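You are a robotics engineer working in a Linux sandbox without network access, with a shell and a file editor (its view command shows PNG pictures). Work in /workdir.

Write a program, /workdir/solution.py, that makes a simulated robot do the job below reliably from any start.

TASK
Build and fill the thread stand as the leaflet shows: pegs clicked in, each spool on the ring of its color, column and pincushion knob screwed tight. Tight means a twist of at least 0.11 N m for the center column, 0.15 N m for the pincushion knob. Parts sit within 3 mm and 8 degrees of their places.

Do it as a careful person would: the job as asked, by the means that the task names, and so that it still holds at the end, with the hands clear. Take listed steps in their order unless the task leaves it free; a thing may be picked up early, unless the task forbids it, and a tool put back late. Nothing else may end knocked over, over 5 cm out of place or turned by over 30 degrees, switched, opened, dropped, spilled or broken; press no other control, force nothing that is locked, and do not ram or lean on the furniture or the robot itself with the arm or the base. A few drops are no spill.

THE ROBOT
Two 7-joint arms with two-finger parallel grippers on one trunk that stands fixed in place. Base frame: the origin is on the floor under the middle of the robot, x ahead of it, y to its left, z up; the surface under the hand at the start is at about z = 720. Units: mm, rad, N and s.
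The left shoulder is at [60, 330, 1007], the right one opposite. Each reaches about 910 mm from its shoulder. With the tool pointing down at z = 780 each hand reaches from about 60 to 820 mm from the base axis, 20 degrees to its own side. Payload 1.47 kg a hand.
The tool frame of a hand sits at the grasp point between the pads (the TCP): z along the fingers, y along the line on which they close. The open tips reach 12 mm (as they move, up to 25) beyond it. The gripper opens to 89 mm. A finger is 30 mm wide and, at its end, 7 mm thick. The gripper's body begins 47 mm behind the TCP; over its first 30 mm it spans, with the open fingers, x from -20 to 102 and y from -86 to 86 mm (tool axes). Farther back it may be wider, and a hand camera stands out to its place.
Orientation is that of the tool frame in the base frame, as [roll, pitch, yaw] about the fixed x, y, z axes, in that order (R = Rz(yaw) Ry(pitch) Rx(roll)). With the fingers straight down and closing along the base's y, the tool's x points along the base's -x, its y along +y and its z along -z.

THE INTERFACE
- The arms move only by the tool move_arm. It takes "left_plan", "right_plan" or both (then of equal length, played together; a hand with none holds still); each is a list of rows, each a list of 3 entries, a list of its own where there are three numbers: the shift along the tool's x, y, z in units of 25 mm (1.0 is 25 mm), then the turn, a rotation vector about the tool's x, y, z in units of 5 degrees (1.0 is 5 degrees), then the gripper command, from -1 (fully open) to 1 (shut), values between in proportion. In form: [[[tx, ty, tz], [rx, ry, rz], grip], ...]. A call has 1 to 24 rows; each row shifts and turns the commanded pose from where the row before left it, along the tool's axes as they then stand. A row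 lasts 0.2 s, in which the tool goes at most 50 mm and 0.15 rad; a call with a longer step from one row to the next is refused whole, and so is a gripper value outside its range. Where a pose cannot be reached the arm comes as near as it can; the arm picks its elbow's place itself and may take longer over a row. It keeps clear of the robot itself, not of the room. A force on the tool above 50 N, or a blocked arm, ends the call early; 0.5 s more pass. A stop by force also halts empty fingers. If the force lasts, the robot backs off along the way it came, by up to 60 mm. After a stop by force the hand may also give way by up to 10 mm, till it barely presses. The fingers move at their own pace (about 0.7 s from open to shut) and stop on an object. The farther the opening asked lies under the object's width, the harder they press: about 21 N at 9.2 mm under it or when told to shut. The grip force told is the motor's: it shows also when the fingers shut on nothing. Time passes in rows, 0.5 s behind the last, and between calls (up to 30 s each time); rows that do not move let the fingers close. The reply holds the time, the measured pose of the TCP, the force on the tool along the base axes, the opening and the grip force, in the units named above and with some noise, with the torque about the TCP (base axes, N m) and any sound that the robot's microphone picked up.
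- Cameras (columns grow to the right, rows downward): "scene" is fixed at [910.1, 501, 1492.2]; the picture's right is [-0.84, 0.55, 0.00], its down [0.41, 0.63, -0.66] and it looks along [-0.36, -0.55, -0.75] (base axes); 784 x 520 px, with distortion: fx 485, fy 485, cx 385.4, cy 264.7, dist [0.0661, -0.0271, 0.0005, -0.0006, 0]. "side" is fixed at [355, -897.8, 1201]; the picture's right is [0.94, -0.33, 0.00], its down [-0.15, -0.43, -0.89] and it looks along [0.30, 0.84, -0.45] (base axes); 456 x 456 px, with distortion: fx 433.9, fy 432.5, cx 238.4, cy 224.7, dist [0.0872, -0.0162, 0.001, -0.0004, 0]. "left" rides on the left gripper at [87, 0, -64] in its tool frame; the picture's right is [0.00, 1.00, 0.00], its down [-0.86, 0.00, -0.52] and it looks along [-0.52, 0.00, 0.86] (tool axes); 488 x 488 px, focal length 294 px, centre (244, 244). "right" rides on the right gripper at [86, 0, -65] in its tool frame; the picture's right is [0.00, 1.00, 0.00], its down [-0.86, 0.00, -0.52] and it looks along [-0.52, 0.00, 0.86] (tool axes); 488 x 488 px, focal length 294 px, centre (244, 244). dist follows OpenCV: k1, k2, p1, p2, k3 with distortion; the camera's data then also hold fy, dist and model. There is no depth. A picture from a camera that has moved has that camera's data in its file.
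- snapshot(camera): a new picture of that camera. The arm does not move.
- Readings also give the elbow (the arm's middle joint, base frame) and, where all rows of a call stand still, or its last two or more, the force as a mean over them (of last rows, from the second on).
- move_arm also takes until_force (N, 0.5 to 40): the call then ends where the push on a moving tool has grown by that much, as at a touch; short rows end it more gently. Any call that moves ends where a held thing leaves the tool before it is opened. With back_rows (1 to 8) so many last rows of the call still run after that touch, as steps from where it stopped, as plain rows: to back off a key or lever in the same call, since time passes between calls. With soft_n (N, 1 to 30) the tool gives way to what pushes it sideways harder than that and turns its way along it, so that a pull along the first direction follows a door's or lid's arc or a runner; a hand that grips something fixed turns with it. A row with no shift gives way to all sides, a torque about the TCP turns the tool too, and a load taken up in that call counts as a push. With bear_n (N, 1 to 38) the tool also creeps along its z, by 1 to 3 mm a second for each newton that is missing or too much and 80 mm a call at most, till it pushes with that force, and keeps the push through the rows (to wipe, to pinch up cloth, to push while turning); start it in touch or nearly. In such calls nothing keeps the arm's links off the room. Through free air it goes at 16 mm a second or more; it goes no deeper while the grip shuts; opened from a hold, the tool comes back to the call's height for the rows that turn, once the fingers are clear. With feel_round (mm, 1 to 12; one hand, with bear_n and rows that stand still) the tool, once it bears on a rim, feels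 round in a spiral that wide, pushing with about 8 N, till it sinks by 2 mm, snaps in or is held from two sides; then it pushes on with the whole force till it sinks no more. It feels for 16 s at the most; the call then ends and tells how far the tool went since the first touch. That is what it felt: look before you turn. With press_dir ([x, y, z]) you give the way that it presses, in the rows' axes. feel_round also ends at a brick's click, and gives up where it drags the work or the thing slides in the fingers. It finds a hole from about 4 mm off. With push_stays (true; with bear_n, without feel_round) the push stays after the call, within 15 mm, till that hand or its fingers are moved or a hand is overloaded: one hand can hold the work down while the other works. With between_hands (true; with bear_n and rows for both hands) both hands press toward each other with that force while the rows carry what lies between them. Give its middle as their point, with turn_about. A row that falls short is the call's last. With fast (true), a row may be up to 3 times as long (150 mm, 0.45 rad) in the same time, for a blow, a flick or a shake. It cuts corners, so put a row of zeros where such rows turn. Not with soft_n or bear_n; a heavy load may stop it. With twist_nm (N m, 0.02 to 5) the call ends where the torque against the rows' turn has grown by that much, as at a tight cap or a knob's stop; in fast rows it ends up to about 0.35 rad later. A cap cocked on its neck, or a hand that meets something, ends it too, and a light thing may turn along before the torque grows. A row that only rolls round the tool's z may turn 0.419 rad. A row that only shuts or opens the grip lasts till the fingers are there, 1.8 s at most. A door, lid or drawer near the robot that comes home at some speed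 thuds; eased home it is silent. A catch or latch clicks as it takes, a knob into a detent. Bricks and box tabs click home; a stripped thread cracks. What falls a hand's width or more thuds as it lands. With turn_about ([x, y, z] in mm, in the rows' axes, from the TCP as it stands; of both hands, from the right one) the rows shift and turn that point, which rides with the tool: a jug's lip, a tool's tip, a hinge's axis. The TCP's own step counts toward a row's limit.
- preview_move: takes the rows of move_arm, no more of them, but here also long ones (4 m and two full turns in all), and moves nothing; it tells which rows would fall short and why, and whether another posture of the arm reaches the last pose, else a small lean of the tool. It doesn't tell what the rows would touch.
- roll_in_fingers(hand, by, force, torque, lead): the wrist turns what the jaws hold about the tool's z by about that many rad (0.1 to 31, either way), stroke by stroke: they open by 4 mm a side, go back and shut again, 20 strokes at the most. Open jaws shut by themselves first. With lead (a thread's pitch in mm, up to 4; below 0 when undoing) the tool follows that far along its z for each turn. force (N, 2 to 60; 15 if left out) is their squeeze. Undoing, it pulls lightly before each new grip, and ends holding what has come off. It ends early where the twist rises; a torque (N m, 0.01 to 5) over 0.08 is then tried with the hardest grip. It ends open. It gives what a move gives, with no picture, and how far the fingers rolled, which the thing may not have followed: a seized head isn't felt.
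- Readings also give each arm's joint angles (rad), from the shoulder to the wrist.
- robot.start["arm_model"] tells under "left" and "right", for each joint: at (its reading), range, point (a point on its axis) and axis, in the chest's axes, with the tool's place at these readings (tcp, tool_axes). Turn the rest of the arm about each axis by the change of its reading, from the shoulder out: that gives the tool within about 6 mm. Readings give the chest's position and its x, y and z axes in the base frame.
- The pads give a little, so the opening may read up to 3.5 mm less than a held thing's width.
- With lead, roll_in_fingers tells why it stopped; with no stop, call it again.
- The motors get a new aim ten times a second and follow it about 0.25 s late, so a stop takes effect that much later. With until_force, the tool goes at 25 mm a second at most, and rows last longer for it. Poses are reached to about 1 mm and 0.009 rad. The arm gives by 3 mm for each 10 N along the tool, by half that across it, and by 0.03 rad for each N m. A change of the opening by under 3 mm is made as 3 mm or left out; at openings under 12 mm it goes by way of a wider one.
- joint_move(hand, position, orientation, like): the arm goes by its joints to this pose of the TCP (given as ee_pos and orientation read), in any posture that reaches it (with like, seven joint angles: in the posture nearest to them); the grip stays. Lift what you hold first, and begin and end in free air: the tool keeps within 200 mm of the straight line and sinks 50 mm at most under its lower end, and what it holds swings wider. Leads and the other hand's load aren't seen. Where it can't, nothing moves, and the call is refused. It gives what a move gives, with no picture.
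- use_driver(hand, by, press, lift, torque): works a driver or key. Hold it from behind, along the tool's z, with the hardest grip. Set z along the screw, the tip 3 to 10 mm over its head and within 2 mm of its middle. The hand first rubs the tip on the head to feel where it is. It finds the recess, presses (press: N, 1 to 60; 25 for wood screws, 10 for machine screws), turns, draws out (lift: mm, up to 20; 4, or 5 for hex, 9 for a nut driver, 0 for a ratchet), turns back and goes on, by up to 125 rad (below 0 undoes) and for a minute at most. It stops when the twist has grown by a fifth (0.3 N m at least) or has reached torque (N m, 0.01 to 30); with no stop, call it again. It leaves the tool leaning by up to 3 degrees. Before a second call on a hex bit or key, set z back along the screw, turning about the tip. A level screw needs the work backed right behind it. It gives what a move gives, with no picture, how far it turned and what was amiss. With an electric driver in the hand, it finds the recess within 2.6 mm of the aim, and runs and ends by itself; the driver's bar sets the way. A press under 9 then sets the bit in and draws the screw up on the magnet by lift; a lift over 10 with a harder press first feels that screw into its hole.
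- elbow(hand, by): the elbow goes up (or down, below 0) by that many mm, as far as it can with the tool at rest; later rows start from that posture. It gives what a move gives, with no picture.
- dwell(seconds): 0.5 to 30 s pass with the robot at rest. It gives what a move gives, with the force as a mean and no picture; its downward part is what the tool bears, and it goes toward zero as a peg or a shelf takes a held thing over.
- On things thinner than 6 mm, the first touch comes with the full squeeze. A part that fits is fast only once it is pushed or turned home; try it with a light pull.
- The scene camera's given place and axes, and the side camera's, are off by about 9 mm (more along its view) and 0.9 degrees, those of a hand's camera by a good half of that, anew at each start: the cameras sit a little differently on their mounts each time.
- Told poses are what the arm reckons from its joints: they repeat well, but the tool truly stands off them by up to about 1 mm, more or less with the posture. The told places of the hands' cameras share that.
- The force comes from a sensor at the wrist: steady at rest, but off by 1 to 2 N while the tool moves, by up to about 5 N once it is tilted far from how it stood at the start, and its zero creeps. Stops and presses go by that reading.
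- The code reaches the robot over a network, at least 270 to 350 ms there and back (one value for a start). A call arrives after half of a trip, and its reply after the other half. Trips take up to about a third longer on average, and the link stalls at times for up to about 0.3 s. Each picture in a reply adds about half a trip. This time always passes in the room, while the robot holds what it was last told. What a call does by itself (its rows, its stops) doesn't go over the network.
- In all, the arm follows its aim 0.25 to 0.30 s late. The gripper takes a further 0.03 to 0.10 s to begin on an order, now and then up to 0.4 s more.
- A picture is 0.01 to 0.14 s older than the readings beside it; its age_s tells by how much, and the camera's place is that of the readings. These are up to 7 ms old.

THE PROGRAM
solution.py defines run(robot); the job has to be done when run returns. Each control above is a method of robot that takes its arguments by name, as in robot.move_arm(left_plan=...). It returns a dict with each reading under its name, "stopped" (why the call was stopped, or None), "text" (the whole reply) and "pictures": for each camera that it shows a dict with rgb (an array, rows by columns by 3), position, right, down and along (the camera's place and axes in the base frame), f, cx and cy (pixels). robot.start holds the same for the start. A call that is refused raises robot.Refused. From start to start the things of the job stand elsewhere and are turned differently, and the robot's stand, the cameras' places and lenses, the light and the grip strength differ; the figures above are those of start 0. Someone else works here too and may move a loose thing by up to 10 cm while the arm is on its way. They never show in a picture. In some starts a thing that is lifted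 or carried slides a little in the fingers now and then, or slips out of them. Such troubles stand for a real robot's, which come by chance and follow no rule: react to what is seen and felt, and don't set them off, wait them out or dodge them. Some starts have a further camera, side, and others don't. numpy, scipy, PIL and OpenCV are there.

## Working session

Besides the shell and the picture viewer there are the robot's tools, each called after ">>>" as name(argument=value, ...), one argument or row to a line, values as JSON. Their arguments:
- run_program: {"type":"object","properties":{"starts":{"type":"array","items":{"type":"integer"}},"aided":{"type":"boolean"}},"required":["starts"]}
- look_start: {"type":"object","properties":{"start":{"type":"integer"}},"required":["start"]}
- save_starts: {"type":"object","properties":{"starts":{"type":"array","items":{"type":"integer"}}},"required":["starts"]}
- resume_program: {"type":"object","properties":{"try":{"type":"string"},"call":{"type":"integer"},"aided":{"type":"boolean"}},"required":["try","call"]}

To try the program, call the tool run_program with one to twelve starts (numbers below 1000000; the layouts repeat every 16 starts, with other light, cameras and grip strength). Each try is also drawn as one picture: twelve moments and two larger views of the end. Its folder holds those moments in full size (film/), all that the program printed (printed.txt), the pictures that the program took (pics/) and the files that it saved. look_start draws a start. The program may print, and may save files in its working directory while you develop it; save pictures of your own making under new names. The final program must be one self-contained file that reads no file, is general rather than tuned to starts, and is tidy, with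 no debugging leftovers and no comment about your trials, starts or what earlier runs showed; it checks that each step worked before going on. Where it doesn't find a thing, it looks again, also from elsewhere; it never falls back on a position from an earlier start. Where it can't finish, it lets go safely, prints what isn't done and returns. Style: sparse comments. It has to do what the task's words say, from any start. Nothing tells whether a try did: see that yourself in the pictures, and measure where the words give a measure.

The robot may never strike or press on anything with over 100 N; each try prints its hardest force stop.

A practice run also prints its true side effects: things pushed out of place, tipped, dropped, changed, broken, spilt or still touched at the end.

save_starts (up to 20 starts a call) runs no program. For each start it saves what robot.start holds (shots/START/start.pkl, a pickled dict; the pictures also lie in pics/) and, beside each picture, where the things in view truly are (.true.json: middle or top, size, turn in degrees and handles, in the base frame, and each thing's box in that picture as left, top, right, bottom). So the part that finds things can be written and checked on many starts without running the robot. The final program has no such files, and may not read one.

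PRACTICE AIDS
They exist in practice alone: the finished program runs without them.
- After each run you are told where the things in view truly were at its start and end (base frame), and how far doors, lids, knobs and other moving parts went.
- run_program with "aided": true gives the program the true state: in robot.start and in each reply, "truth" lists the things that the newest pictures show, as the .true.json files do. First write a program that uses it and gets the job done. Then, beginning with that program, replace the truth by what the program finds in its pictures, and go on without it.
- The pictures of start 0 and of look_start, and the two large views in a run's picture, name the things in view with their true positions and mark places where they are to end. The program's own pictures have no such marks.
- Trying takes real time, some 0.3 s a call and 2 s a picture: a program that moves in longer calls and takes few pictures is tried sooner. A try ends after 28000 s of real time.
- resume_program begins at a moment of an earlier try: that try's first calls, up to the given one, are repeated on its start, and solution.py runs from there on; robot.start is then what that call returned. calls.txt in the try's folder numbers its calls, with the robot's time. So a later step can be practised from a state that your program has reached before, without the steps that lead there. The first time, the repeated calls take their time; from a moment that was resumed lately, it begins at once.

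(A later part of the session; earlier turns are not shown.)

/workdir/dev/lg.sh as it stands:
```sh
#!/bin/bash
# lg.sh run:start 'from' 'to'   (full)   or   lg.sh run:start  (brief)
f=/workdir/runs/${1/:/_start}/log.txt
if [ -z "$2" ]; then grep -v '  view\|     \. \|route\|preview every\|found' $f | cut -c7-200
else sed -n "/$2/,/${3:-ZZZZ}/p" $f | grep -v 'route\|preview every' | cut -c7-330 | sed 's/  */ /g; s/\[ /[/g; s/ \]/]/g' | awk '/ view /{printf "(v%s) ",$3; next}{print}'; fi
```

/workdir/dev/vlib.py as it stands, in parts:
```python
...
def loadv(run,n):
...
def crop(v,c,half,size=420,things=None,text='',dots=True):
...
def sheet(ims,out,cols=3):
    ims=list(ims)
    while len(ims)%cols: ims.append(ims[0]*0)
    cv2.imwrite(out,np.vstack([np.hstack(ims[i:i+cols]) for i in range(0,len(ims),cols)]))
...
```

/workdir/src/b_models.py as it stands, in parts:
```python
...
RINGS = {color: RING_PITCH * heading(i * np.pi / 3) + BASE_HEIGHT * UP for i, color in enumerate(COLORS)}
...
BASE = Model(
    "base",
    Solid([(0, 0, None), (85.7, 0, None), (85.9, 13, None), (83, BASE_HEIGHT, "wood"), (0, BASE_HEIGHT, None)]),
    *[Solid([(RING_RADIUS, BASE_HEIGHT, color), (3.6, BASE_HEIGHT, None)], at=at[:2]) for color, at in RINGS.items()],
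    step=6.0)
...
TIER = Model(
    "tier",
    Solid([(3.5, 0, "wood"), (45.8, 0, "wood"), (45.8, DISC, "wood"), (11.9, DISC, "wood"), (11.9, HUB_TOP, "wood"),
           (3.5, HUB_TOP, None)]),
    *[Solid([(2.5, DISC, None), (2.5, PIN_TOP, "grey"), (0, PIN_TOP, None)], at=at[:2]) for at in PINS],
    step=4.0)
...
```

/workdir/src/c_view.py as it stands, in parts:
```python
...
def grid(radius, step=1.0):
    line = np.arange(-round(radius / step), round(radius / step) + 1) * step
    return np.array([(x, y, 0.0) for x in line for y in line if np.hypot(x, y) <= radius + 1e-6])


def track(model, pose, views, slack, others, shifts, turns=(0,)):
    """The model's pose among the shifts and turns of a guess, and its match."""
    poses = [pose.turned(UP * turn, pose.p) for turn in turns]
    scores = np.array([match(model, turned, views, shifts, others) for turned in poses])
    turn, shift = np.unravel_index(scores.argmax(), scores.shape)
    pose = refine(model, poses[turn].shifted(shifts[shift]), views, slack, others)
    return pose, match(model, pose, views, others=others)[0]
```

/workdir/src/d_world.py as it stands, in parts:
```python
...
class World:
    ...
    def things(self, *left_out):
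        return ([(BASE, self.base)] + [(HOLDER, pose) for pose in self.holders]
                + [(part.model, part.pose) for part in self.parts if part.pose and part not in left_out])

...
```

```bash
cd /workdir; sed -n '104,134p;474,506p' runs/008_start9/log.txt | cut -c7-260 | sed 's/  */ /g; s/\[ /[/g; s/ \]/]/g'; grep 'plan column' runs/008_start9/log.txt
```

```text
 139] in hand [0.2 0.4 0.1] [0.006 -0.006 0.] [0.46] slid [-2.5 0.2 4.3] [0.01 -0. 0.] 0.44
 139] route 0 1 [646.02 -17.53 827.91 -1.22 0. 0.01]
 141] . r [645.8 -17.3 828.2] [-1.22 -0. 0.] F [-0.4 -0.4 -0.6] T 0.01 w 23.0 21.6 q [-0.5 -1.7]
 141] view 25 right
 141] in hand [-0.8 -0.1 0.] [0.001 0. 0.] [0.42] slid [-3.7 -0. 4.2] [0.03 0. 0.] 0.42
 141] carrier base [645.7 -16.8 725.9] 29.9 0.78
 143] . r [645.6 -17. 821.7] [-1.22 -0. 0.] F [-0.1 0.1 -0.6] T 0.01 w 23.0 22.2 q [-0.5 -1.7]
 143] at [-0.2 -0.1 14.8] 0.0
 145] . r [645.4 -16.9 811.2] [-1.22 -0. 0.] F [-0.1 0.3 0.1] T 0.02 w 23.0 22.6 q [-0.5 -1.7] | stopped in row 5 (right hand): TOUCH
 145] at [-0.4 -0. 4.3] 0.7
 208] . r [645.7 -13.6 808.4] [0.51 0. 0.] F [0.4 -0.2 0.1] T 0.01 w 34.7 0.0 q [-0.5 2.9] | fingers rolled: 20.246 | strokes: 7
 241] . r [643.7 -12.5 807.8] [-3.23 -0. 0.] F [0.3 0. -0.1] T 0.01 w 34.7 0.0 q [-0. 0.6] | fingers rolled: 4.765 | strokes: 4 | stopped: the twist at the wrist rose to the torque asked for
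 243] . r [643.9 -12. 807.6] [-1.14 -0. 0.] F [0.2 0. 0.4] T 0.01 w 34.7 0.1 q [0.4 -1.3]
 243] peek
 243] view 26 right
 243] wider 6 0.26 0.76
 243] carrier base [643.7 -13.2 725.8] 20.3 0.76
 245] . r [643.8 -12.5 807.7] [-1.14 -0. 0.] F [-1.3 -1. 0.6] T 0.01 w 23.0 22.1 q [0.4 -1.3]
 247] . r [643.7 -12.5 807.6] [-1.14 -0. 0.] F [-0.4 -0.6 3.3] T 0.02 w 23.0 22.0 q [0.4 -1.3]
 248] . r [643.8 -12.5 807.6] [-1.14 0. -0.] F [-2.6 -0.9 7.5] T 0.01 w 23.0 22.0 q [0.4 -1.3]
 249] . r [643.7 -12.5 807.4] [-1.34 0. -0.] F [-3.2 -1.4 7.6] T 0.19 w 23.0 21.8 q [0.3 -1.2]
 251] . r [643.7 -12.6 807.3] [-1.38 -0. -0.] F [-3.3 -1.4 8.] T 0.17 w 23.0 21.6 q [0.3 -1.1]
 252] . r [643.4 -12.9 807.3] [-1.45 0. -0.] F [-3.1 -1.1 7.2] T 0.2 w 23.0 21.7 q [0.3 -1.]
 253] . r [643.4 -12.9 807.2] [-1.5 0. -0.] F [-2.6 -1.3 6.9] T 0.21 w 23.0 21.9 q [0.3 -1.]
 253] twist 0.2 6.5
 254] . r [643.4 -12.8 807.2] [-1.5 0. -0.] F [-0.3 -0.5 0.] T 0.16 w 23.0 22.3 q [0.3 -1.]
 256] . r [643.5 -12.8 807.1] [-1.5 -0. 0.01] F [0.3 -0.2 -0.3] T 0.01 w 30.8 0.0 q [0.3 -1.]
 257] . r [643.6 -12.4 886.2] [-1.5 -0. 0.01] F [0.4 0. 0.] T 0.01 w 30.8 0.1 q [0.3 -1.]
 257] view 27 right
 257] wider 6 0.38 0.76
 257] carrier base [644.3 -12.8 725.8] 20.2 0.76
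 558] in hand [-0.2 0.6 -0.] [0.001 -0.002 0.] [0.73] slid [1.5 -1.9 0.8] [-0.03 0. 0.] 0.42
 558] route 0 1 [642.71 -12.79 880.72 -1.83 0. 0.]
 560] . r [643.1 -12.6 881.4] [-1.83 0. 0.] F [0.7 0.5 -0.2] T 0.01 w 41.7 22.2 q [0.3 -0.7]
 560] view 68 right
 560] in hand [0.1 -0.1 -0.] [0.002 0.002 0.] [0.69] slid [-0.8 0.1 0.6] [0.02 -0. 0.] 0.69
 560] carrier tier [643.2 -12.9 807.8] 35.5 0.65
 562] . r [643. -12.6 875.] [-1.83 0. 0.] F [1. 0.1 -0.3] T 0.01 w 41.7 22.0 q [0.3 -0.7]
 562] at [0.4 0.4 13.3] 0.0
 564] . r [642.7 -12.7 868.4] [-1.83 0. 0.] F [1. 0.1 0.] T 0.01 w 41.7 21.8 q [0.3 -0.7] | stopped in row 4 (right hand): TOUCH
 564] at [0.1 0.3 6.7] 0.3
 582] . r [636.7 -9.7 868.1] [-1.84 0.01 -0.01] F [7. -1.9 7.3] T 0.02 w 41.7 21.5 q [0.3 -0.7] | the right tool went since the first touch: [-6.1, 2.9, -0.4]
 583] . r [634.5 -10.2 868.1] [-1.84 0. -0.] F [1.9 -3.4 1.5] T -0.02 w 41.7 22.1 q [0.3 -0.7]
 583] at [-8.1 2.8 6.4] 1.8
 646] . r [636.4 -7.6 874.8] [-5.52 0.01 -0.] F [0.7 0.4 0.3] T 0.01 w 61.2 0.1 q [-0.4 2.7] | fingers rolled: 16.249 | strokes: 7
 710] . r [633.1 -2.9 875.8] [-5.52 0.01 -0.] F [1.1 0.2 -0.4] T 0.0 w 60.5 0.1 q [-0.3 2.8] | fingers rolled: 15.708 | strokes: 6
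 748] . r [633.5 -3.2 875.6] [-4.5 0.01 -0.01] F [0.7 0.8 -0.1] T 0.0 w 57.3 0.1 q [-0.2 1.8] | fingers rolled: 5.393 | strokes: 4 | stopped: the twist at the wrist rose to the torque asked for
 750] . r [633.5 -3.3 875.7] [-1.18 0.01 -0.01] F [0.7 0.6 -0.1] T 0.01 w 57.3 0.1 q [0.4 -1.3]
 750] peek
 750] view 69 right
 750] wider 6 0.01 0.11
 750] wider 6 0.11 0.11
 750] carrier base [638.3 -6.1 725.8] -3.5 0.11
 750] wider 6 0.04 0.13
 750] wider 6 0.13 0.13
 750] carrier tier [639.5 -8.1 807.8] 9.7 0.13
 756] . r [633.6 -3.2 875.7] [-1.19 0.01 -0.01] F [0.7 0.8 -0.2] T 0.0 w 38.2 21.8 q [0.4 -1.3]
 758] . r [633.4 -3.3 875.6] [-1.19 0.01 -0.01] F [1.2 0.9 3.6] T 0.01 w 38.2 22.3 q [0.4 -1.3]
 759] . r [633.4 -3.2 875.6] [-1.19 0.01 -0.01] F [0.3 -0.1 7.3] T 0.01 w 38.2 21.8 q [0.4 -1.3]
 760] . r [633.4 -3.2 875.6] [-1.38 0.01 -0.01] F [0.3 0.3 7.1] T 0.11 w 38.2 22.0 q [0.4 -1.1]
 762] . r [633.6 -3.2 875.6] [-1.54 0.01 -0.01] F [0.2 -0.6 6.8] T 0.16 w 38.2 21.4 q [0.4 -1.]
 763] . r [633.5 -3.2 875.6] [-1.62 0.01 -0.01] F [-0.1 -0.8 7.6] T 0.22 w 38.2 21.3 q [0.3 -0.9]
 763] twist 0.21 7.7
 764] . r [633.4 -3.2 875.7] [-1.63 0.01 -0.01] F [1.5 0.7 -1.9] T 0.1 w 38.2 21.3 q [0.3 -0.9]
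[ 212    62] plan column right  pitch 78 w 24 depth 6.0 open 38 [ 757.7 -149.4  756.9   -0.9   -0.1   -0.2] [487.6  56.8 781.8  -2.7   0.5  -1.3]
[ 288   118] plan column right final pitch 0 w 24 depth 12.0 open 38 [505.7  64.2 791.1  -1.    0.   -0. ] [644.3 -15.5 807.1  -1.2   0.   -0. ]
```

```bash
cd /workdir; cat dev/vlib.py | head -70; ls runs/008_start9/v* | tail -2; ls runs/008_start6/v* | tail -2
```

```text
import sys, pickle, glob, os, time
import numpy as np
for f in sorted(glob.glob('/workdir/src/[a-d]_*.py')): exec(compile(open(f).read(),f,'exec'))
np.set_printoptions(suppress=True,linewidth=200)
MODELS={'peg':PEG,'column':COLUMN,'tier':TIER,'bobbin':BOBBIN,'knob':KNOB,**{c+' spool':m for c,m in SPOOLS.items()}}
def rundir(r): return glob.glob('/workdir/runs/%s'%r.replace(':','_start').zfill(0))[0] if '/' not in r else r
def loadv(run,n):
    d=pickle.load(open('%s/v%03d.pkl'%(rundir(run),int(n)),'rb')); d['rgb']=cv2.imdecode(d['jpg'],1)
    v=View(d,Pose(*d['tool']),d['width'],d['mount'],d['white']); v.d=d; v.things=[]; v.held=None; v.n=n
    w=d.get('world')
    if w:
        v.things=[(BASE,Pose(*w['base']))]
        for name,p,seat,held in w['parts']:
            if held: v.held=(MODELS[name],v.tool@Pose(*w['hold']))
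            elif p: v.things.append((MODELS[name],Pose(*p)))
    return v
def crop(v,c,half,size=420,things=None,text='',dots=True):
    u=v.project(c); s=half*294/np.linalg.norm(v.camera.p-c); k=size/2/s
    im=cv2.warpAffine(v.rgb[...,::-1].copy(),np.array([[k,0,size/2-u[0]*k],[0,k,size/2-u[1]*k]]),(size,size),flags=cv2.INTER_CUBIC)
    im=(255*(im/255.)**0.75).astype(np.uint8)
    for m,pose in (things if things is not None else v.things+([v.held] if v.held else [])) if dots else []:
        if v.camera.local(pose.p)[2]<20: continue
        for p in (v.project(v.outline(m,pose)[0])-u)*k+size/2: cv2.circle(im,tuple(np.round(p).astype(int).tolist()),1,(0,255,0) if m.color!='green' else (255,0,255),-1)
    cv2.putText(im,text,(3,12),0,.45,(0,255,255),1)
    return im
def sheet(ims,out,cols=3):
    ims=list(ims)
    while len(ims)%cols: ims.append(ims[0]*0)
    cv2.imwrite(out,np.vstack([np.hstack(ims[i:i+cols]) for i in range(0,len(ims),cols)]))
if __name__=='__main__':
    # vlib.py run:start n[:half[:plain]] ...   half=0 whole picture
    run=sys.argv[1]; ims=[]
    for a in sys.argv[2:]:
        if '_' in a or a.count(':') and len(a.split(':')[0])==3 and a[0]=='0': run=a; continue
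        a=a.split(':'); v=loadv(run,a[0]); half=float(a[1]) if len(a)>1 else 0
        if half: c=v.held[1](v.held[0].middle*0.5) if v.held else v.tool([0,0,50])
        else: c=v.camera([0,0,100]); half=83
        ims.append(crop(v,c,half,text=run+' '+a[0],dots=len(a)<3))
    sheet(ims,'/workdir/tmp/v.png',min(3,len(ims)))
runs/008_start9/v071.pkl
runs/008_start9/v072.pkl
runs/008_start6/v086.pkl
runs/008_start6/v087.pkl
```

```bash
cd /workdir; cat > dev/t8.py <<'E'
from vlib import *
LEVEL = [4, 4, 0.1, 1e-4, 1e-4, 0.1]
for run,ns in [('008:9',[68,69,70,71,72]),('008:6',[85,86,87])]:
  for n in ns:
    v=loadv(run,n); out=[]
    for m,p in v.things:
        if m in (BASE,TIER):
            others=[t for t in v.things if t[0] is not m and (m is TIER or t[0].kind not in('spool','peg'))]
            f,s=track(m,p,[v],LEVEL,others,grid(14,1.4),np.arange(-1.2,0.6,0.03) if m is BASE else np.arange(-0.8,0.8,0.03))
            out+=[m.kind,f.p.round(1),round(np.degrees(f.yaw),1),round(s,2)]
    print(run,n,*out)
E
cd dev; time python3 t8.py; cd ..; sed -n '615,660p' runs/008_start6/log.txt | grep -v wider | cut -c7-200 | sed 's/  */ /g; s/\[ /[/g; s/ \]/]/g'
```

```text
008:9 68 base [643.8 -13.  725.8] 20.2 0.6 tier [643.1 -12.7 807.8] 35.7 0.48
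008:9 69 base [634.5  -4.1 725.8] -22.5 0.58 tier [633.6  -5.  807.8] 81.8 0.28
008:9 70 base [634.3  -4.  725.8] -22.7 0.4 tier [633.8  -4.5 807.8] 80.6 0.3
008:9 71 base [634.5  -4.5 725.8] -22.6 0.28 tier [634.1  -4.9 807.8] 80.7 0.36
008:9 72 base [634.5  -4.  725.8] -22.6 0.56 tier [633.9  -4.4 807.8] -8.9 0.3
008:6 85 base [638.6 -56.  725.3] 1.1 0.68 tier [638.6 -55.8 807.3] 15.6 0.5
008:6 86 base [643.7 -47.2 725.3] -35.9 0.59 tier [644.  -46.4 807.3] -21.2 0.43
008:6 87 base [643.6 -47.2 725.3] -35.9 0.45 tier [643.9 -46.4 807.3] -22.5 0.33
 770] . r [637. -53.7 879.] [-0.59 -0. 0.02] F [0.5 -0.2 -0.5] T -0.02 w 40.8 24.1 q [0.5 -1.9]
 770] route 0 1 [706.01 -102.21 895.32 -0.59 0.01 0.01]
 772] . r [705.6 -101.9 893.] [-0.59 0.01 0.02] F [0.7 -0.2 0.1] T -0.01 w 40.8 23.6 q [0.4 -2.1]
 772] view 84 right
 772] carrier tier [638.5 -55.6 807.3] 15.8 0.7
 772] in hand [-1. 0.1 -0.] [0.001 -0.001 0.] [0.58] slid [0.8 2.1 2.6] [-0.02 -0.01 -0.] 0.39
 772] route 0 1 [638.18 -56.11 880.23 -0.59 0.01 0.01]
 775] . r [637.2 -56.1 880.1] [-0.59 0.01 0.02] F [0.8 -0.3 0.6] T -0.02 w 40.8 24.0 q [0.5 -1.9]
 775] view 85 right
 775] in hand [-0.4 0.1 0.] [0.003 -0.001 0.] [0.52] slid [-4.4 -0.1 2.7] [0.13 0. 0.01] 0.37
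 775] carrier tier [638.6 -55.7 807.4] 15.7 0.72
 777] . r [637.6 -56.1 874.] [-0.59 0.01 0.02] F [0.9 -0.5 0.2] T -0.01 w 40.8 23.7 q [0.5 -1.9]
 777] at [-0.3 0. 12.8] 0.0
 779] . r [638.5 -56.9 866.7] [-0.59 0.01 0.02] F [3.2 -0.3 0.2] T -0.02 w 40.8 23.8 q [0.5 -1.9] | stopped in row 4 (right hand): TOUCH
 779] at [0.6 -0.8 5.5] 0.0
 838] . r [639.1 -52.8 874.2] [-5.66 0.01 0.] F [0.7 -0.3 0.1] T -0.01 w 60.1 0.1 q [-0.4 2.8] | fingers rolled: 17.628 | strokes: 7
 903] . r [644. -48.5 877.2] [-5.66 0.01 -0.] F [0.7 -0.3 -0.1] T -0.01 w 60.8 0.1 q [-0.4 2.8] | fingers rolled: 15.708 | strokes: 6
 938] . r [644.3 -48.3 878.3] [-3.25 0.01 -0.] F [0.6 -0.1 -0.2] T -0.01 w 56.7 0.1 q [0.1 0.6] | fingers rolled: 4.485 | strokes: 4 | stopped: the twist at the wrist rose to the torque
 940] . r [644.7 -47.8 879.] [-1.17 0.02 -0.] F [0.6 -0.4 0.1] T -0.02 w 56.7 0.1 q [0.4 -1.4]
 940] peek
 940] view 86 right
 940] carrier base [646.8 -54.9 725.3] -28.3 0.18
 940] carrier tier [642.4 -49.9 807.3] 12.8 0.18
 947] . r [643.8 -48. 878.3] [-1.17 0.02 -0.] F [0.5 -0.1 -0.2] T -0.01 w 36.9 23.6 q [0.4 -1.4]
 948] . r [643.7 -48.1 878.3] [-1.17 0.02 -0.] F [0.1 0.3 3.4] T -0.03 w 36.9 23.9 q [0.4 -1.4]
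 949] . r [643.6 -48.1 878.3] [-1.17 0.02 -0.] F [0.5 -0.3 7.1] T -0.01 w 36.9 23.5 q [0.4 -1.4]
 951] . r [643.7 -47.9 878.3] [-1.37 0.01 -0.01] F [0. -0.4 7.4] T 0.11 w 36.9 23.5 q [0.4 -1.2]
 952] . r [643.7 -47.9 878.3] [-1.48 0.01 -0.01] F [-0.1 -0.7 7.3] T 0.19 w 36.9 23.9 q [0.4 -1.1]
 952] twist 0.21 7.2
 953] . r [643.9 -47.9 878.4] [-1.49 0.01 -0.] F [0.6 -0.1 0.5] T 0.09 w 36.9 23.5 q [0.4 -1.1]
 955] . r [643.9 -47.9 878.5] [-1.49 0.01 -0.] F [0.6 -0.1 -0.1] T -0.02 w 49.7 0.0 q [0.4 -1.1]
 956] . r [644.2 -48.1 915.] [-1.49 0.01 -0.] F [0.7 -0.1 -0.2] T -0.02 w 49.7 0.1 q [0.4 -1.1]
 956] view 87 right
 956] carrier tier [643.4 -46.6 807.3] -13.0 0.33
 956] placed pincushion knob [-0. -0.7 0.7] 0.0 0.69
 959] . r [644.3 -48.2 914.8] [-1.49 0.01 -0.] F [0.8 0. -0.1] T -0.01 w 55.6 0.1 q [0.4 -1.1]
 959] route 0 1 [500. -560. 920. -1.98 0. -0.]
 962] . r [498.1 -559.6 920.5] [-1.99 -0. 0.] F [0.8 0.2 -0.5] T -0.02 w 55.6 0.0 q [0. -1.6]
 964] . l [498.4 559.2 921.4] [1.99 0. 0.] F [-0.2 -0.2 0.5] T 0.01 w 33.3 0.0 q [-0.6 -1.7]
real	0m23.896s
user	0m23.898s
sys	0m0.108s
```

```bash
cd /workdir; dev/lg.sh 008:6 '===== peg at yellow' 'SETBACK' | cut -c1-210 | head -62
```

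```text
 272] ===== peg at yellow
 272] plan peg right final pitch 0 w 7 depth 9.0 open 21 [548.7 85.1 795.8 -1.4 0. -0.] [705.1 -58.9 799.4 -2.6 0. -0.]
 276] . r [562.1 11.8 840.9] [-1.4 -0. 0.01] F [0.1 -0.1 0.3] T 0.01 w 59.5 0.1 q [0.4 -1.]
(v28)  276] measure peg [549.4 85.9 758.6] moved [0.6 0.7 -0.] tilt 0.1 0.77 0.74
 279] . r [549.8 86. 829.2] [-1.4 -0.01 -0.] F [-0.1 0. 0.6] T 0.0 w 60.1 0.2 q [0.4 -0.9]
(v29)  279] measure peg [549.4 85.9 758.4] moved [0. 0. -0.2] tilt 0.2 0.82 0.49
 281] . r [548.8 86.2 822.8] [-1.4 -0. 0.] F [0.1 -0.1 0.2] T 0.0 w 20.8 0.0 q [0.4 -0.9]
 283] . r [549.5 86.1 795.] [-1.4 -0.01 0.] F [0.2 0.1 0.4] T 0.01 w 20.8 0.0 q [0.4 -0.9]
 284] . r [549.6 86. 795.1] [-1.4 -0. 0.] F [0. 0. 0.3] T 0.0 w 6.8 23.9 q [0.4 -0.9]
 284] gripped 6.8 [0.1 -0.2 15.7]
 286] . r [549.8 86.1 819.9] [-1.4 -0. 0.] F [0. -0.2 0.1] T 0.0 w 6.8 23.6 q [0.4 -0.9]
 290] . r [641.8 -97.8 837.3] [-2.58 -0. 0.] F [0.1 -0.1 0.3] T 0.0 w 6.8 23.7 q [0.1 -0.1]
(v30)  290] carrier base [642.9 -60.8 725.3] 1.7 0.7
 290] in hand [0.2 -1.1 0.] [0.001 0.005 0.] [0.47] slid [-2.2 -1.2 3.1] [0.06 -0. 0.] 0.47
 293] . r [705.5 -59.7 819.5] [-2.58 -0. -0.] F [0.1 0. 0.1] T 0.01 w 6.8 24.4 q [0.1 -0.1]
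(v31)  293] in hand [-0.3 -0. 0.] [0.002 -0.002 -0.] [0.51] slid [-0.6 -0.1 9.9] [0.01 -0. 0.] 0.55
 293] carrier base [642.9 -60.7 725.3] 1.6 0.68
 295] . r [705.7 -59.4 813.5] [-2.59 -0. -0.] F [0.1 -0.1 0.] T 0.0 w 6.8 23.2 q [0.1 -0.1]
 296] . r [705.7 -59.4 813.6] [-2.59 -0. -0.] F [0.2 0. 0.2] T 0.0 w 6.8 23.6 q [0.1 -0.1]
 297] . r [705.4 -60.7 814.8] [-2.59 -0. -0.] F [0. 0. 0.1] T 0.0 w 6.8 24.2 q [0.1 -0.1]
 297] at [0.1 -0.9 15.8] 0.0
 299] . r [705.1 -60.3 811.1] [-2.59 -0. -0.] F [-0.1 -0.1 0.5] T 0.0 w 6.8 23.8 q [0.1 -0.1] | stopped in row 3 (right hand): TOUCH
 299] at [-0.2 -0.5 12.1] 0.4
 316] . r [705.5 -59.2 805.2] [-2.59 0.01 -0.01] F [0.8 3.6 7.4] T -0.01 w 6.8 23.6 q [0.1 -0.1] | the right tool went since the first touch: [-0.3, 0.9, -5.7]
 318] . r [705.2 -63.2 805.6] [-2.6 -0.01 -0.01] F [0. 0. 0.2] T 0.0 w 6.8 23.7 q [0.1 -0.1]
 318] at [-0.1 -3.4 6.6] 0.1
 319] . r [706.1 -62.2 805.3] [-2.6 -0.01 -0.01] F [-1.2 -2. 4.9] T 0.0 w 6.8 23.6 q [0.1 -0.1]
 321] . r [706.4 -61.1 805.2] [-2.6 -0.01 -0.01] F [-0.1 -3.1 8.] T 0.01 w 6.8 23.6 q [0.1 -0.1]
 322] . r [706.4 -60.7 805.1] [-2.6 -0.01 -0.02] F [0.8 -3.5 12.] T 0.02 w 6.8 24.1 q [0.1 -0.1]
 322] pushed [1.1 -0.9 6.1] 11.9 0
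 323] . r [704.3 -58.2 805.] [-2.6 -0. -0.01] F [-0.1 -0.4 0.5] T 0.0 w 6.8 23.3 q [0.1 -0.1]
 324] . r [704.3 -58.2 805.] [-2.6 -0. -0.01] F [0. -0.3 0.1] T 0.0 w 14.0 0.0 q [0.1 -0.1]
 326] . r [704.3 -57.5 845.9] [-2.6 -0. -0.01] F [0.1 -0.2 0.4] T 0.0 w 14.0 0.1 q [0.1 -0.1]
 328] . r [704.6 -58.2 833.5] [-2.6 -0. -0.01] F [0.2 -0.3 0.2] T 0.0 w 0.0 20.0 q [0.1 -0.1]
 329] . r [704.6 -58.2 833.4] [-2.6 -0. -0.01] F [0.2 -0.2 0.2] T 0.0 w 0.0 19.8 q [0.1 -0.1]
 331] . r [705.1 -59.3 834.2] [-2.6 -0. -0.01] F [0.1 -0.3 0.1] T -0.01 w 0.0 19.8 q [0.1 -0.1]
 333] . r [705.1 -59.1 818.] [-2.6 -0. -0.01] F [0.2 -0.1 0.1] T 0.0 w 0.0 19.6 q [0.1 -0.1]
 334] . r [704.1 -59.9 814.1] [-2.6 -0. -0.01] F [0.2 -0.2 0.1] T 0.0 w 0.0 19.7 q [0.1 -0.1]
 336] . r [703.1 -58.6 811.] [-2.6 -0. -0.01] F [0.2 -0.5 0.2] T 0.0 w 0.0 19.4 q [0.1 -0.1]
 337] . r [704.1 -60. 807.2] [-2.6 -0. -0.01] F [0.5 -0.3 0.2] T 0.0 w 0.0 19.7 q [0.1 -0.1]
 338] . r [703.1 -59.3 804.3] [-2.6 -0. -0.01] F [0.4 -0.2 0.1] T 0.0 w 0.0 19.4 q [0.1 -0.1]
 340] . r [704.2 -58.8 800.2] [-2.6 -0. -0.01] F [0.2 -0.3 0.1] T 0.01 w 0.0 19.0 q [0.1 -0.1]
 341] . r [703.3 -59.7 796.3] [-2.6 -0. -0.01] F [0.2 -0.3 0.3] T 0.0 w 0.0 19.7 q [0.1 -0.1]
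 342] . r [703.6 -59.7 792.3] [-2.6 -0. -0.01] F [0.3 -0.4 0.2] T -0.01 w 0.0 19.3 q [0.1 -0.1]
 344] . r [704. -58.8 789.2] [-2.6 -0. -0.01] F [0.4 -0.2 -0.1] T 0.0 w 0.0 19.7 q [0.1 -0.1]
 345] . r [703.7 -59.7 785.8] [-2.6 -0. -0.01] F [0.3 -0.3 0.2] T 0.0 w 0.0 19.7 q [0.1 -0.1]
 346] . r [702.8 -59.2 781.7] [-2.6 -0. -0.01] F [0.4 -0.2 0.2] T 0.0 w 0.0 19.4 q [0.1 -0.1]
 348] . r [704. -59.4 778.7] [-2.6 -0. -0.01] F [0.4 -0.3 0.3] T 0.0 w 0.0 19.4 q [0.1 -0.1]
 349] . r [703. -58.8 774.8] [-2.6 -0. -0.01] F [0.3 -0.4 0.1] T 0.01 w 0.0 19.3 q [0.1 -0.1]
 351] . r [704.9 -58.9 846.5] [-2.6 -0. -0.01] F [0.3 -0.2 0.1] T 0.01 w 29.9 0.1 q [0.1 -0.1]
(v32)  351] carrier base [643.2 -60.7 725.3] 1.6 0.69
 351] placed peg at yellow [-0.1 0.1 -0.6] 0.0 0.08
 354] . r [673.8 -127.1 855.6] [-2. 0. -0.01] F [0.4 -0.5 0.] T 0.0 w 60.1 0.1 q [0.2 -0.7]
(v33)  354] carrier base [643. -60.7 725.3] 1.6 0.72
 354] placed peg at yellow [-0.6 -0.5 -1.6] 0.0 0.13
 358] . r [716.5 -69.5 856.5] [-0.7 0.01 0.] F [0.3 -0.4 0.1] T 0.01 w 60.1 0.0 q [0.4 -1.9]
(v34)  358] carrier base [643.1 -60.7 725.3] 1.6 0.76
 358] placed peg at yellow [-0.5 -0.2 -0.7] -0.0 0.1
 358] SETBACK the peg isn't in its place
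```

```bash
cd /workdir/dev; python3 vlib.py 008:6 30:45 31:45 31:45:p; cat > t9.py <<'E'
from vlib import *
v=loadv('008:6',31); c=v.held[1]([0,0,0]); b=v.things[0][1]
print(c, b(RINGS['yellow']), v.d['world']['hold'], v.d['mount'])
w=loadv('008:6',32)
sheet([crop(v,c,18,dots=False),crop(v,c,18),crop(w,b(RINGS['yellow']),30)],'/workdir/tmp/w.png')
E
python3 t9.py; python3 -c "
import cv2,numpy as np
cv2.imwrite('/workdir/tmp/v.png',np.vstack([cv2.imread('/workdir/tmp/v.png'),cv2.imread('/workdir/tmp/w.png')]))"
```

```text
[705.18114543 -58.87144877 749.83433937] [704.86704931 -58.97347043 741.28571687] (array([ 0.30667985, -1.1221481 , 69.66160469]), array([[-0.17106351,  0.98525913,  0.00131168],
       [ 0.98524746,  0.17105446,  0.00527446],
       [ 0.00497235,  0.00219459, -0.99998523]])) [ 4.88303015 -3.64382501  2.49490433  0.00049005  0.00673962 -0.00274963]
```

View /workdir/tmp/v.png

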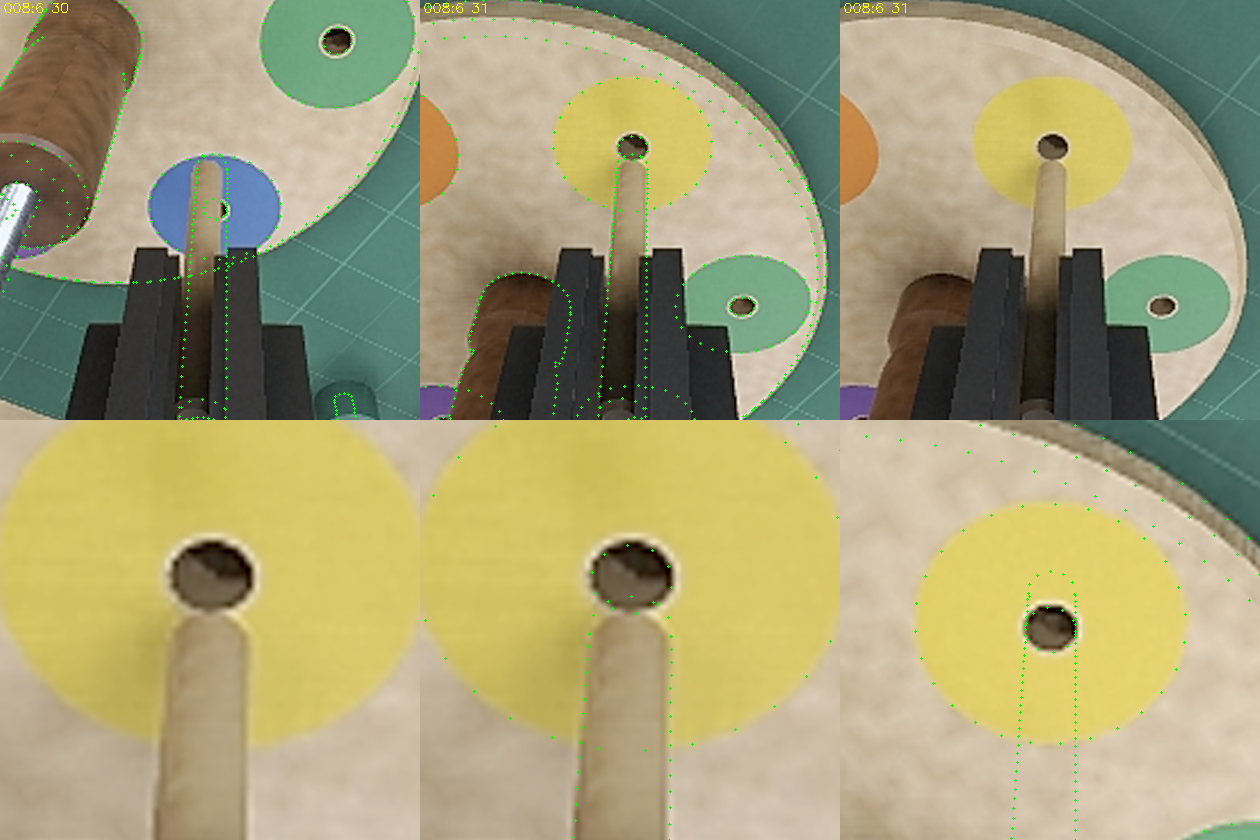

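```bash
cd /workdir; for r in 007_start14 007_start3 007_start6 007_start9 006_start6; do echo == $r; grep -n 'heard: snap\|since the first touch' runs/$r/log.txt | sed 's/  */ /g; s/\[ /[/g; s/ \]/]/g' | cut -c1-230 | head -8; done; dev/lg.sh 008:9 '===== peg at yellow' '===== peg at orange' | cut -c1-170 | tail -14;  dev/lg.sh 008:14 '===== peg at yellow' '===== peg at orange' | cut -c1-170 | tail -12;  dev/lg.sh 008:7 '===== peg at yellow' '===== peg at orange' | cut -c1-170 | tail -12
```

```text
== 007_start14
163:[920 303] . r [705. -46.5 798.8] [-2.31 -0.01 0.01] F [-1.4 -0.8 8.1] T [-0.09 0.04 0.] w 6.8 27.7 q [0.2 -0.4] | the right tool went since the first touch: [0.8, 1.1, -8.4] | heard: snap
213:[1188 364] . r [659.1 -6.5 798.7] [-1.96 0.01 0.01] F [-0.1 0.3 0.2] T [0.02 0.01 -0.02] w 6.8 27.5 q [0.3 -0.6] | the right tool went since the first touch: [1.0, 0.2, -8.0] | heard: snap | stopped in row 3 (right hand): it s
265:[1389 411] . l [599.7 -25.6 804.3] [-0.24 0.01 -0.01] F [0.6 -0.5 1.1] T [0.11 -0.04 0.] w 6.8 27.7 q [-0.2 -2.9] | the left tool went since the first touch: [-0.6, 0.1, -7.9] | stopped in row 3 (left hand): it sank and bears 
319:[1658 472] . r [582.3 -84.9 798.8] [-0.24 0.01 -0.01] F [0.6 0.7 -0.1] T [-0.01 -0.06 -0.01] w 6.8 27.9 q [0.5 -2.2] | the right tool went since the first touch: [-3.6, -0.1, -6.3] | heard: snap | stopped in row 3 (right hand)
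373:[1879 525] . r [628.1 -125.7 804.4] [-4.26 0. 0.01] F [0.3 -0.2 0.9] T [-0.04 0.02 -0.01] w 6.8 27.9 q [0. 1.5] | the right tool went since the first touch: [-0.6, -0.4, -6.3] | stopped in row 3 (right hand): it sank and bears
375:[1887 527] . r [628.6 -125.9 799.8] [-4.26 0. 0.01] F [-2.8 -0.9 8.2] T [-0.13 0.2 0.] w 6.8 27.8 q [0. 1.5] | heard: snap
591:[2446 730] . r [600.9 -25.2 786.5] [-0.24 0.01 0.01] F [0.1 0.6 0.7] T [-0.01 0.02 -0.01] w 29.5 27.5 q [0.5 -2.2] | the right tool went since the first touch: [-1.6, -0.1, -57.9] | stopped in row 3 (right hand): it sank and b
635:[2619 779] . r [586.9 -85.7 839.6] [-0.25 0.01 -0.01] F [-0.2 0.5 8.1] T [0. 0.07 -0.02] w 29.9 28.2 q [0.5 -2.2] | the right tool went since the first touch: [2.5, 0.5, -0.4]
== 007_start3
214:[920 326] . r [651.4 -3.7 803.2] [-1.48 -0.01 -0.] F [-0.2 0.5 0.2] T [0.02 0. 0.01] w 6.7 28.2 q [0.3 -1.] | the right tool went since the first touch: [-1.4, -1.4, -6.9] | stopped in row 3 (right hand): it sank and bears aga
226:[972 340] . r [661.5 1.7 817.5] [-1.48 0.01 -0.04] F [1.4 1. 28.9] T [-0.03 -0.02 0.] w 0.0 22.2 q [0.3 -1.] | heard: snap
271:[1101 378] . l [597.1 -30.7 804.4] [-0.09 0.01 -0.] F [0.7 -0.5 -0.4] T [0.05 -0.13 0.01] w 6.7 27.9 q [-0.4 -2.8] | the left tool went since the first touch: [-1.2, -0.1, -7.1] | stopped in row 3 (left hand): it sank and bear
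328:[1299 431] . r [592. -90.7 802.6] [-0.08 -0.01 -0.] F [0.5 0.3 0.] T [-0.01 -0.07 0.01] w 6.7 27.8 q [0.5 -2.4] | the right tool went since the first touch: [-0.2, 0.3, -7.1] | stopped in row 3 (right hand): it sank and bears 
379:[1510 479] . r [641.5 -128.2 803.3] [-4.28 0.01 0.01] F [-0.2 0.3 1.2] T [0. -0.02 0.03] w 6.7 28.0 q [0. 1.5] | the right tool went since the first touch: [-0.1, -2.4, -7.2] | stopped in row 3 (right hand): it sank and bears 
381:[1519 480] . r [642. -128.2 798.4] [-4.28 0.01 0.01] F [-3. -0.7 8.3] T [-0.07 0.16 0.02] w 6.7 27.3 q [0. 1.5] | heard: snap
431:[1768 534] . r [694.9 -100.9 799.6] [-3.23 0. 0.] F [0.6 -0.4 0.5] T [0.02 -0.02 0.01] w 6.7 27.9 q [0.1 0.5] | the right tool went since the first touch: [-3.0, -0.4, -6.6] | stopped in row 3 (right hand): it sank and bears a
433:[1778 536] . r [697.5 -100.7 797.] [-3.23 0. -0.] F [-1.6 -1.9 10.8] T [-0.11 0.1 0.01] w 6.7 27.9 q [0.1 0.5] | heard: snap
== 007_start6
== 007_start9
387:[1623 498] . r [639.2 -73.9 803.7] [-4.15 -0. 0.02] F [0.5 0.3 1.2] T [0. 0.11 0.01] w 6.6 21.9 q [-0.2 1.3] | the right tool went since the first touch: [0.8, -0.4, -6.6] | stopped in row 3 (right hand): it sank and bears aga
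437:[1898 558] . r [696.1 -49. 801.6] [-3.28 -0.01 0.] F [1.1 -0.1 1.] T [-0.03 0.11 0.01] w 6.6 21.9 q [-0. 0.6] | the right tool went since the first touch: [-0.3, 1.2, -10.6] | stopped in row 3 (right hand): it sank and bears a
533:[2204 655] . r [654.6 47.8 841.3] [-1.18 0.01 -0.01] F [0.8 0.8 0.9] T [-0.07 0.16 0.01] w 29.2 21.6 q [0.1 -1.4] | the right tool went since the first touch: [-2.3, 1.2, -3.3] | heard: snap | stopped in row 3 (right hand): it
669:[2565 795] . r [638.6 -75.7 841.8] [-5.2 0.01 -0.] F [0.5 1. 7.5] T [-0.06 0.14 0.] w 29.6 21.6 q [-0.4 2.3] | the right tool went since the first touch: [-1.0, -1.0, -2.5]
== 006_start6
 296] . l [699.9 10.4 802.9] [2.97 -0.02 -0.08] F [0.7 -0.1 -1.5] T 0.03 w 6.6 21.6 q [-0.5 0.1]
 297] . l [699.8 10.2 804.3] [2.97 -0.02 -0.08] F [-0.2 -0.2 -0.1] T 0.02 w 14.0 0.1 q [-0.5 0.1]
 299] . l [700.4 9.7 846.6] [2.97 -0.02 -0.08] F [-0.3 -0.2 -0.5] T 0.02 w 14.0 0.1 q [-0.5 0.1]
 301] . l [698.1 10.6 834.3] [2.97 -0.02 -0.08] F [-0.1 -0.2 -0.4] T 0.02 w 0.0 17.5 q [-0.5 0.1]
 302] . l [699.4 9.9 834.2] [2.97 -0.02 -0.08] F [-0.3 -0.3 -0.2] T 0.02 w 0.0 17.8 q [-0.5 0.1]
 304] . l [698.1 9.3 834.2] [2.97 -0.02 -0.08] F [-0.2 -0.2 0.] T 0.03 w 0.0 17.9 q [-0.5 0.1]
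 306] . l [699. 9.2 824.2] [2.97 -0.02 -0.08] F [-0.4 0. 0.8] T 0.02 w 0.0 16.3 q [-0.5 0.1] | stopped in row 6 (left hand): TOUCH
 307] . l [698.6 10.2 824.1] [2.97 -0.02 -0.09] F [-0.4 -0.2 4.7] T 0.03 w 0.0 16.1 q [-0.5 0.1]
 308] . l [699.1 10.1 824.] [2.97 -0.02 -0.09] F [-0.1 -0.1 7.9] T 0.02 w 0.0 15.4 q [-0.5 0.1]
 310] . l [698.6 10.1 823.8] [2.97 -0.02 -0.1] F [-0.5 0. 11.2] T 0.03 w 0.0 16.3 q [-0.5 0.1]
 311] . l [698.3 10. 819.3] [2.97 -0.02 -0.1] F [-0.4 0. 10.7] T 0.02 w 0.0 15.8 q [-0.5 0.1] | heard: snap
 312] . l [696.9 10.9 819.5] [2.97 -0.02 -0.08] F [0.2 0. 0.8] T 0.02 w 0.0 15.9 q [-0.5 0.1]
 314] . l [698.7 10.3 845.6] [2.97 -0.02 -0.08] F [-0.2 -0.1 -0.4] T 0.02 w 30.0 0.1 q [-0.5 0.1]
 314] ===== peg at orange
 310] . r [702.8 -40.3 805.4] [-2.43 0.01 -0.01] F [1.4 0.8 1.8] T -0.01 w 6.8 27.4 q [0.2 -0.2]
 311] . r [702.5 -40.8 804.3] [-2.43 0.01 -0.] F [0.2 0.3 -0.3] T -0.01 w 14.0 0.1 q [0.2 -0.2]
 313] . r [702.6 -39.9 847.5] [-2.43 0.01 -0.] F [0. 0.1 0.2] T -0.01 w 14.0 0.1 q [0.2 -0.2]
 315] . r [702.4 -41.2 836.] [-2.43 0.01 -0.] F [-0.2 0.1 0.] T -0.01 w 0.0 22.9 q [0.2 -0.2]
 317] . r [702.7 -41.1 825.] [-2.43 0.01 -0.] F [-0.2 0. 0.6] T -0.01 w 0.0 22.1 q [0.2 -0.2] | stopped in row 6 (right hand): TOUCH
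 319] . r [702.3 -40.8 824.9] [-2.43 0.01 -0.01] F [-0.2 0.3 4.4] T 0.0 w 0.0 22.1 q [0.2 -0.2]
 320] . r [702.1 -40.9 824.7] [-2.43 0.01 -0.01] F [-0.3 0.1 7.4] T 0.0 w 0.0 22.4 q [0.2 -0.2]
 321] . r [702.8 -41. 824.4] [-2.43 0.02 -0.02] F [0. 0.1 10.] T 0.0 w 0.0 21.9 q [0.2 -0.2]
 323] . r [701.4 -41.1 819.8] [-2.43 0.02 -0.01] F [-0.2 0.2 10.2] T -0.01 w 0.0 22.3 q [0.2 -0.2] | heard: snap
 324] . r [701.2 -41.5 820.1] [-2.43 0.01 -0.] F [0. -0.1 2.5] T -0.02 w 0.0 21.8 q [0.2 -0.2]
 326] . r [702.2 -41.6 847.1] [-2.43 0.01 0.] F [0. 0.5 -0.1] T -0.01 w 29.9 0.1 q [0.2 -0.2]
 326] ===== peg at orange
 300] . l [748. 59.8 809.6] [3.2 0.01 -0.18] F [-0.2 0.1 -0.4] T -0.01 w 6.6 22.7 q [-0.1 0.4] | stopped in row 4 (left hand): TOUCH
 300] at [0.1 0.1 10.5] -0.2
 318] . l [749.4 60.3 798.1] [3.21 0.01 -0.19] F [1.3 -0.3 6.4] T -0.01 w 6.6 22.7 q [-0.1 0.5] | the left tool went since the first touch: [0.8, 0.5, -8.1]
 319] . l [749.1 60.4 798.1] [3.21 0.01 -0.19] F [2.5 -0.9 1.4] T -0.01 w 6.6 22.2 q [-0.1 0.5]
 319] at [1.2 0.7 -1.] 1.6
 321] . l [748.7 60.6 798.] [3.21 0.01 -0.2] F [2.3 -0.7 4.2] T -0.01 w 6.6 22.8 q [-0.1 0.5]
 322] . l [748. 60.3 797.1] [3.21 0.01 -0.2] F [2.3 -0.3 7.5] T 0.0 w 6.6 23.2 q [-0.1 0.5] | heard: snap
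 322] pushed [0.1 0.6 -2.] 7.7 1
 323] . l [747.3 60.2 797.] [3.21 0.01 -0.19] F [2.4 -0.2 0.8] T 0.0 w 6.6 22.9 q [-0.1 0.5]
 324] . l [746.6 60.7 796.] [3.21 0.02 -0.18] F [-0.4 -0.2 -0.3] T -0.01 w 14.0 0.1 q [-0.1 0.5]
 326] . l [746.6 60.3 844.1] [3.21 0.02 -0.18] F [-0.3 -0.1 -0.3] T -0.01 w 14.0 0.1 q [-0.1 0.5]
 326] ===== peg at orange
```

```bash
cd /workdir; for s in 9 14 7; do dev/lg.sh 008:$s '===== peg at yellow' '===== peg at orange' | grep -A30 'in hand' | cut -c1-150 | grep -v ' w 0.0\| w 14.0\| w 30\| w 29.9' | sed 's/ T .* q [^|]*//' | head -22; done
```

```text
 282] in hand [-0.5 0.1 -0.] [0.001 0. 0.] [0.48] slid [-2. 0.1 1.] [0.01 0. 0.] 0.54
 284] . l [699.2 10.2 820.5] [2.97 -0.01 -0.09] F [-0.1 -0.4 -0.4]
(v31)  284] in hand [-1.1 0.1 -0.] [0. 0.004 0.] [0.5] slid [-3.2 0.5 13.4] [0.04 -0.01 0.] 0.53
 284] carrier base [642.7 -11.9 725.8] 20.2 0.71
 286] . l [700.3 10.5 816.] [2.97 -0.02 -0.09] F [0. -0.2 -0.2]
 286] at [-0.3 0.4 15.8] 0.0
 288] . l [701.2 10.4 808.1] [2.97 -0.02 -0.09] F [0.6 -0.6 -0.1]| stopped in row 5 (left hand): TOUCH
 288] at [0.6 0.3 7.9] 0.1
 290] . l [700.7 10.4 807.3] [2.97 -0.02 -0.09] F [1.1 -0.9 3.1]
 291] . l [700.2 10.4 805.] [2.97 -0.02 -0.09] F [1.1 -0.4 4.7]
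 292] . l [700.2 10.3 804.3] [2.97 -0.02 -0.09] F [0.4 0.1 8.]
 293] . l [700.3 10.5 803.3] [2.97 -0.02 -0.09] F [0.2 -0.2 10.2]
 295] . l [700.6 10.2 802.9] [2.97 -0.02 -0.09] F [-1.2 0.6 12.2]
 295] pushed [0. 0.1 2.7] 12.4 0
 296] . l [699.9 10.4 802.9] [2.97 -0.02 -0.08] F [0.7 -0.1 -1.5]
 314] ===== peg at orange
 293] in hand [-1.1 0. -0.] [-0.001 0.002 0.] [0.59] slid [-0.8 0. 10.3] [0.01 0. 0.] 0.49
 296] . r [703.1 -40. 822.8] [-2.43 0. -0.] F [-0.4 -0.1 0.]
(v31)  296] in hand [0.3 0.1 -0.] [-0. -0.001 -0.] [0.53] slid [0.3 0. 8.4] [-0.01 0. 0.] 0.58
 296] carrier base [644.7 -62.6 727.5] 20.8 0.68
 298] . r [703.4 -40. 816.7] [-2.43 -0. 0.] F [0. -0.2 -0.1]
 298] at [0.3 0. 14.2] 0.0
 300] . r [703.4 -39.7 813.2] [-2.43 -0. 0.] F [-0.2 0. -0.1]| stopped in row 4 (right hand): TOUCH
 300] at [0.3 0.3 10.7] 0.0
 303] . r [703.9 -39.5 806.2] [-2.43 0.01 -0.] F [0.5 0.6 0.]| the right tool went since the first touch: [-0.2, -0.5, 
 303] at [0.8 0.5 3.7] 0.1
 305] . r [703.7 -39.6 806.2] [-2.43 0.01 -0.] F [-0.1 0.5 3.1]
 306] . r [703.3 -39.9 806.4] [-2.43 0.02 -0.01] F [0.4 1.3 6.7]
 307] . r [703.3 -40. 805.6] [-2.43 0.02 -0.01] F [-1.3 0.4 10.9]
 309] . r [703.1 -39.9 805.4] [-2.43 0.02 -0.01] F [-0.6 0.3 11.2]
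 309] pushed [-0. 0.1 2.9] 11.3 0
 310] . r [702.8 -40.3 805.4] [-2.43 0.01 -0.01] F [1.4 0.8 1.8]
 326] ===== peg at orange
 294] in hand [0.4 0.1 0.] [0.002 0.003 0.] [0.36] slid [-1.6 0.2 2.3] [-0.01 0. -0.] 0.42
 297] . l [747.9 59.4 819.8] [3.2 0.01 -0.18] F [-0.5 -0.1 -0.5]
(v31)  297] in hand [-0.3 0.2 -0.] [0.003 0.002 0.001] [0.59] slid [-4.3 -0.1 12.7] [0.03 0.02 0.01] 0.62
 297] carrier base [694.5 34.5 725.4] 23.4 0.68
 299] . l [747.8 59.2 813.1] [3.2 0. -0.18] F [-0.4 0. -0.2]
 299] at [-0.1 -0.5 14.] 0.0
 300] . l [748. 59.8 809.6] [3.2 0.01 -0.18] F [-0.2 0.1 -0.4]| stopped in row 4 (left hand): TOUCH
 300] at [0.1 0.1 10.5] -0.2
 318] . l [749.4 60.3 798.1] [3.21 0.01 -0.19] F [1.3 -0.3 6.4]| the left tool went since the first touch: [0.8, 0.5,
 319] . l [749.1 60.4 798.1] [3.21 0.01 -0.19] F [2.5 -0.9 1.4]
 319] at [1.2 0.7 -1.] 1.6
 321] . l [748.7 60.6 798.] [3.21 0.01 -0.2] F [2.3 -0.7 4.2]
 322] . l [748. 60.3 797.1] [3.21 0.01 -0.2] F [2.3 -0.3 7.5]| heard: snap
 322] pushed [0.1 0.6 -2.] 7.7 1
 323] . l [747.3 60.2 797.] [3.21 0.01 -0.19] F [2.4 -0.2 0.8]
 326] ===== peg at orange
```

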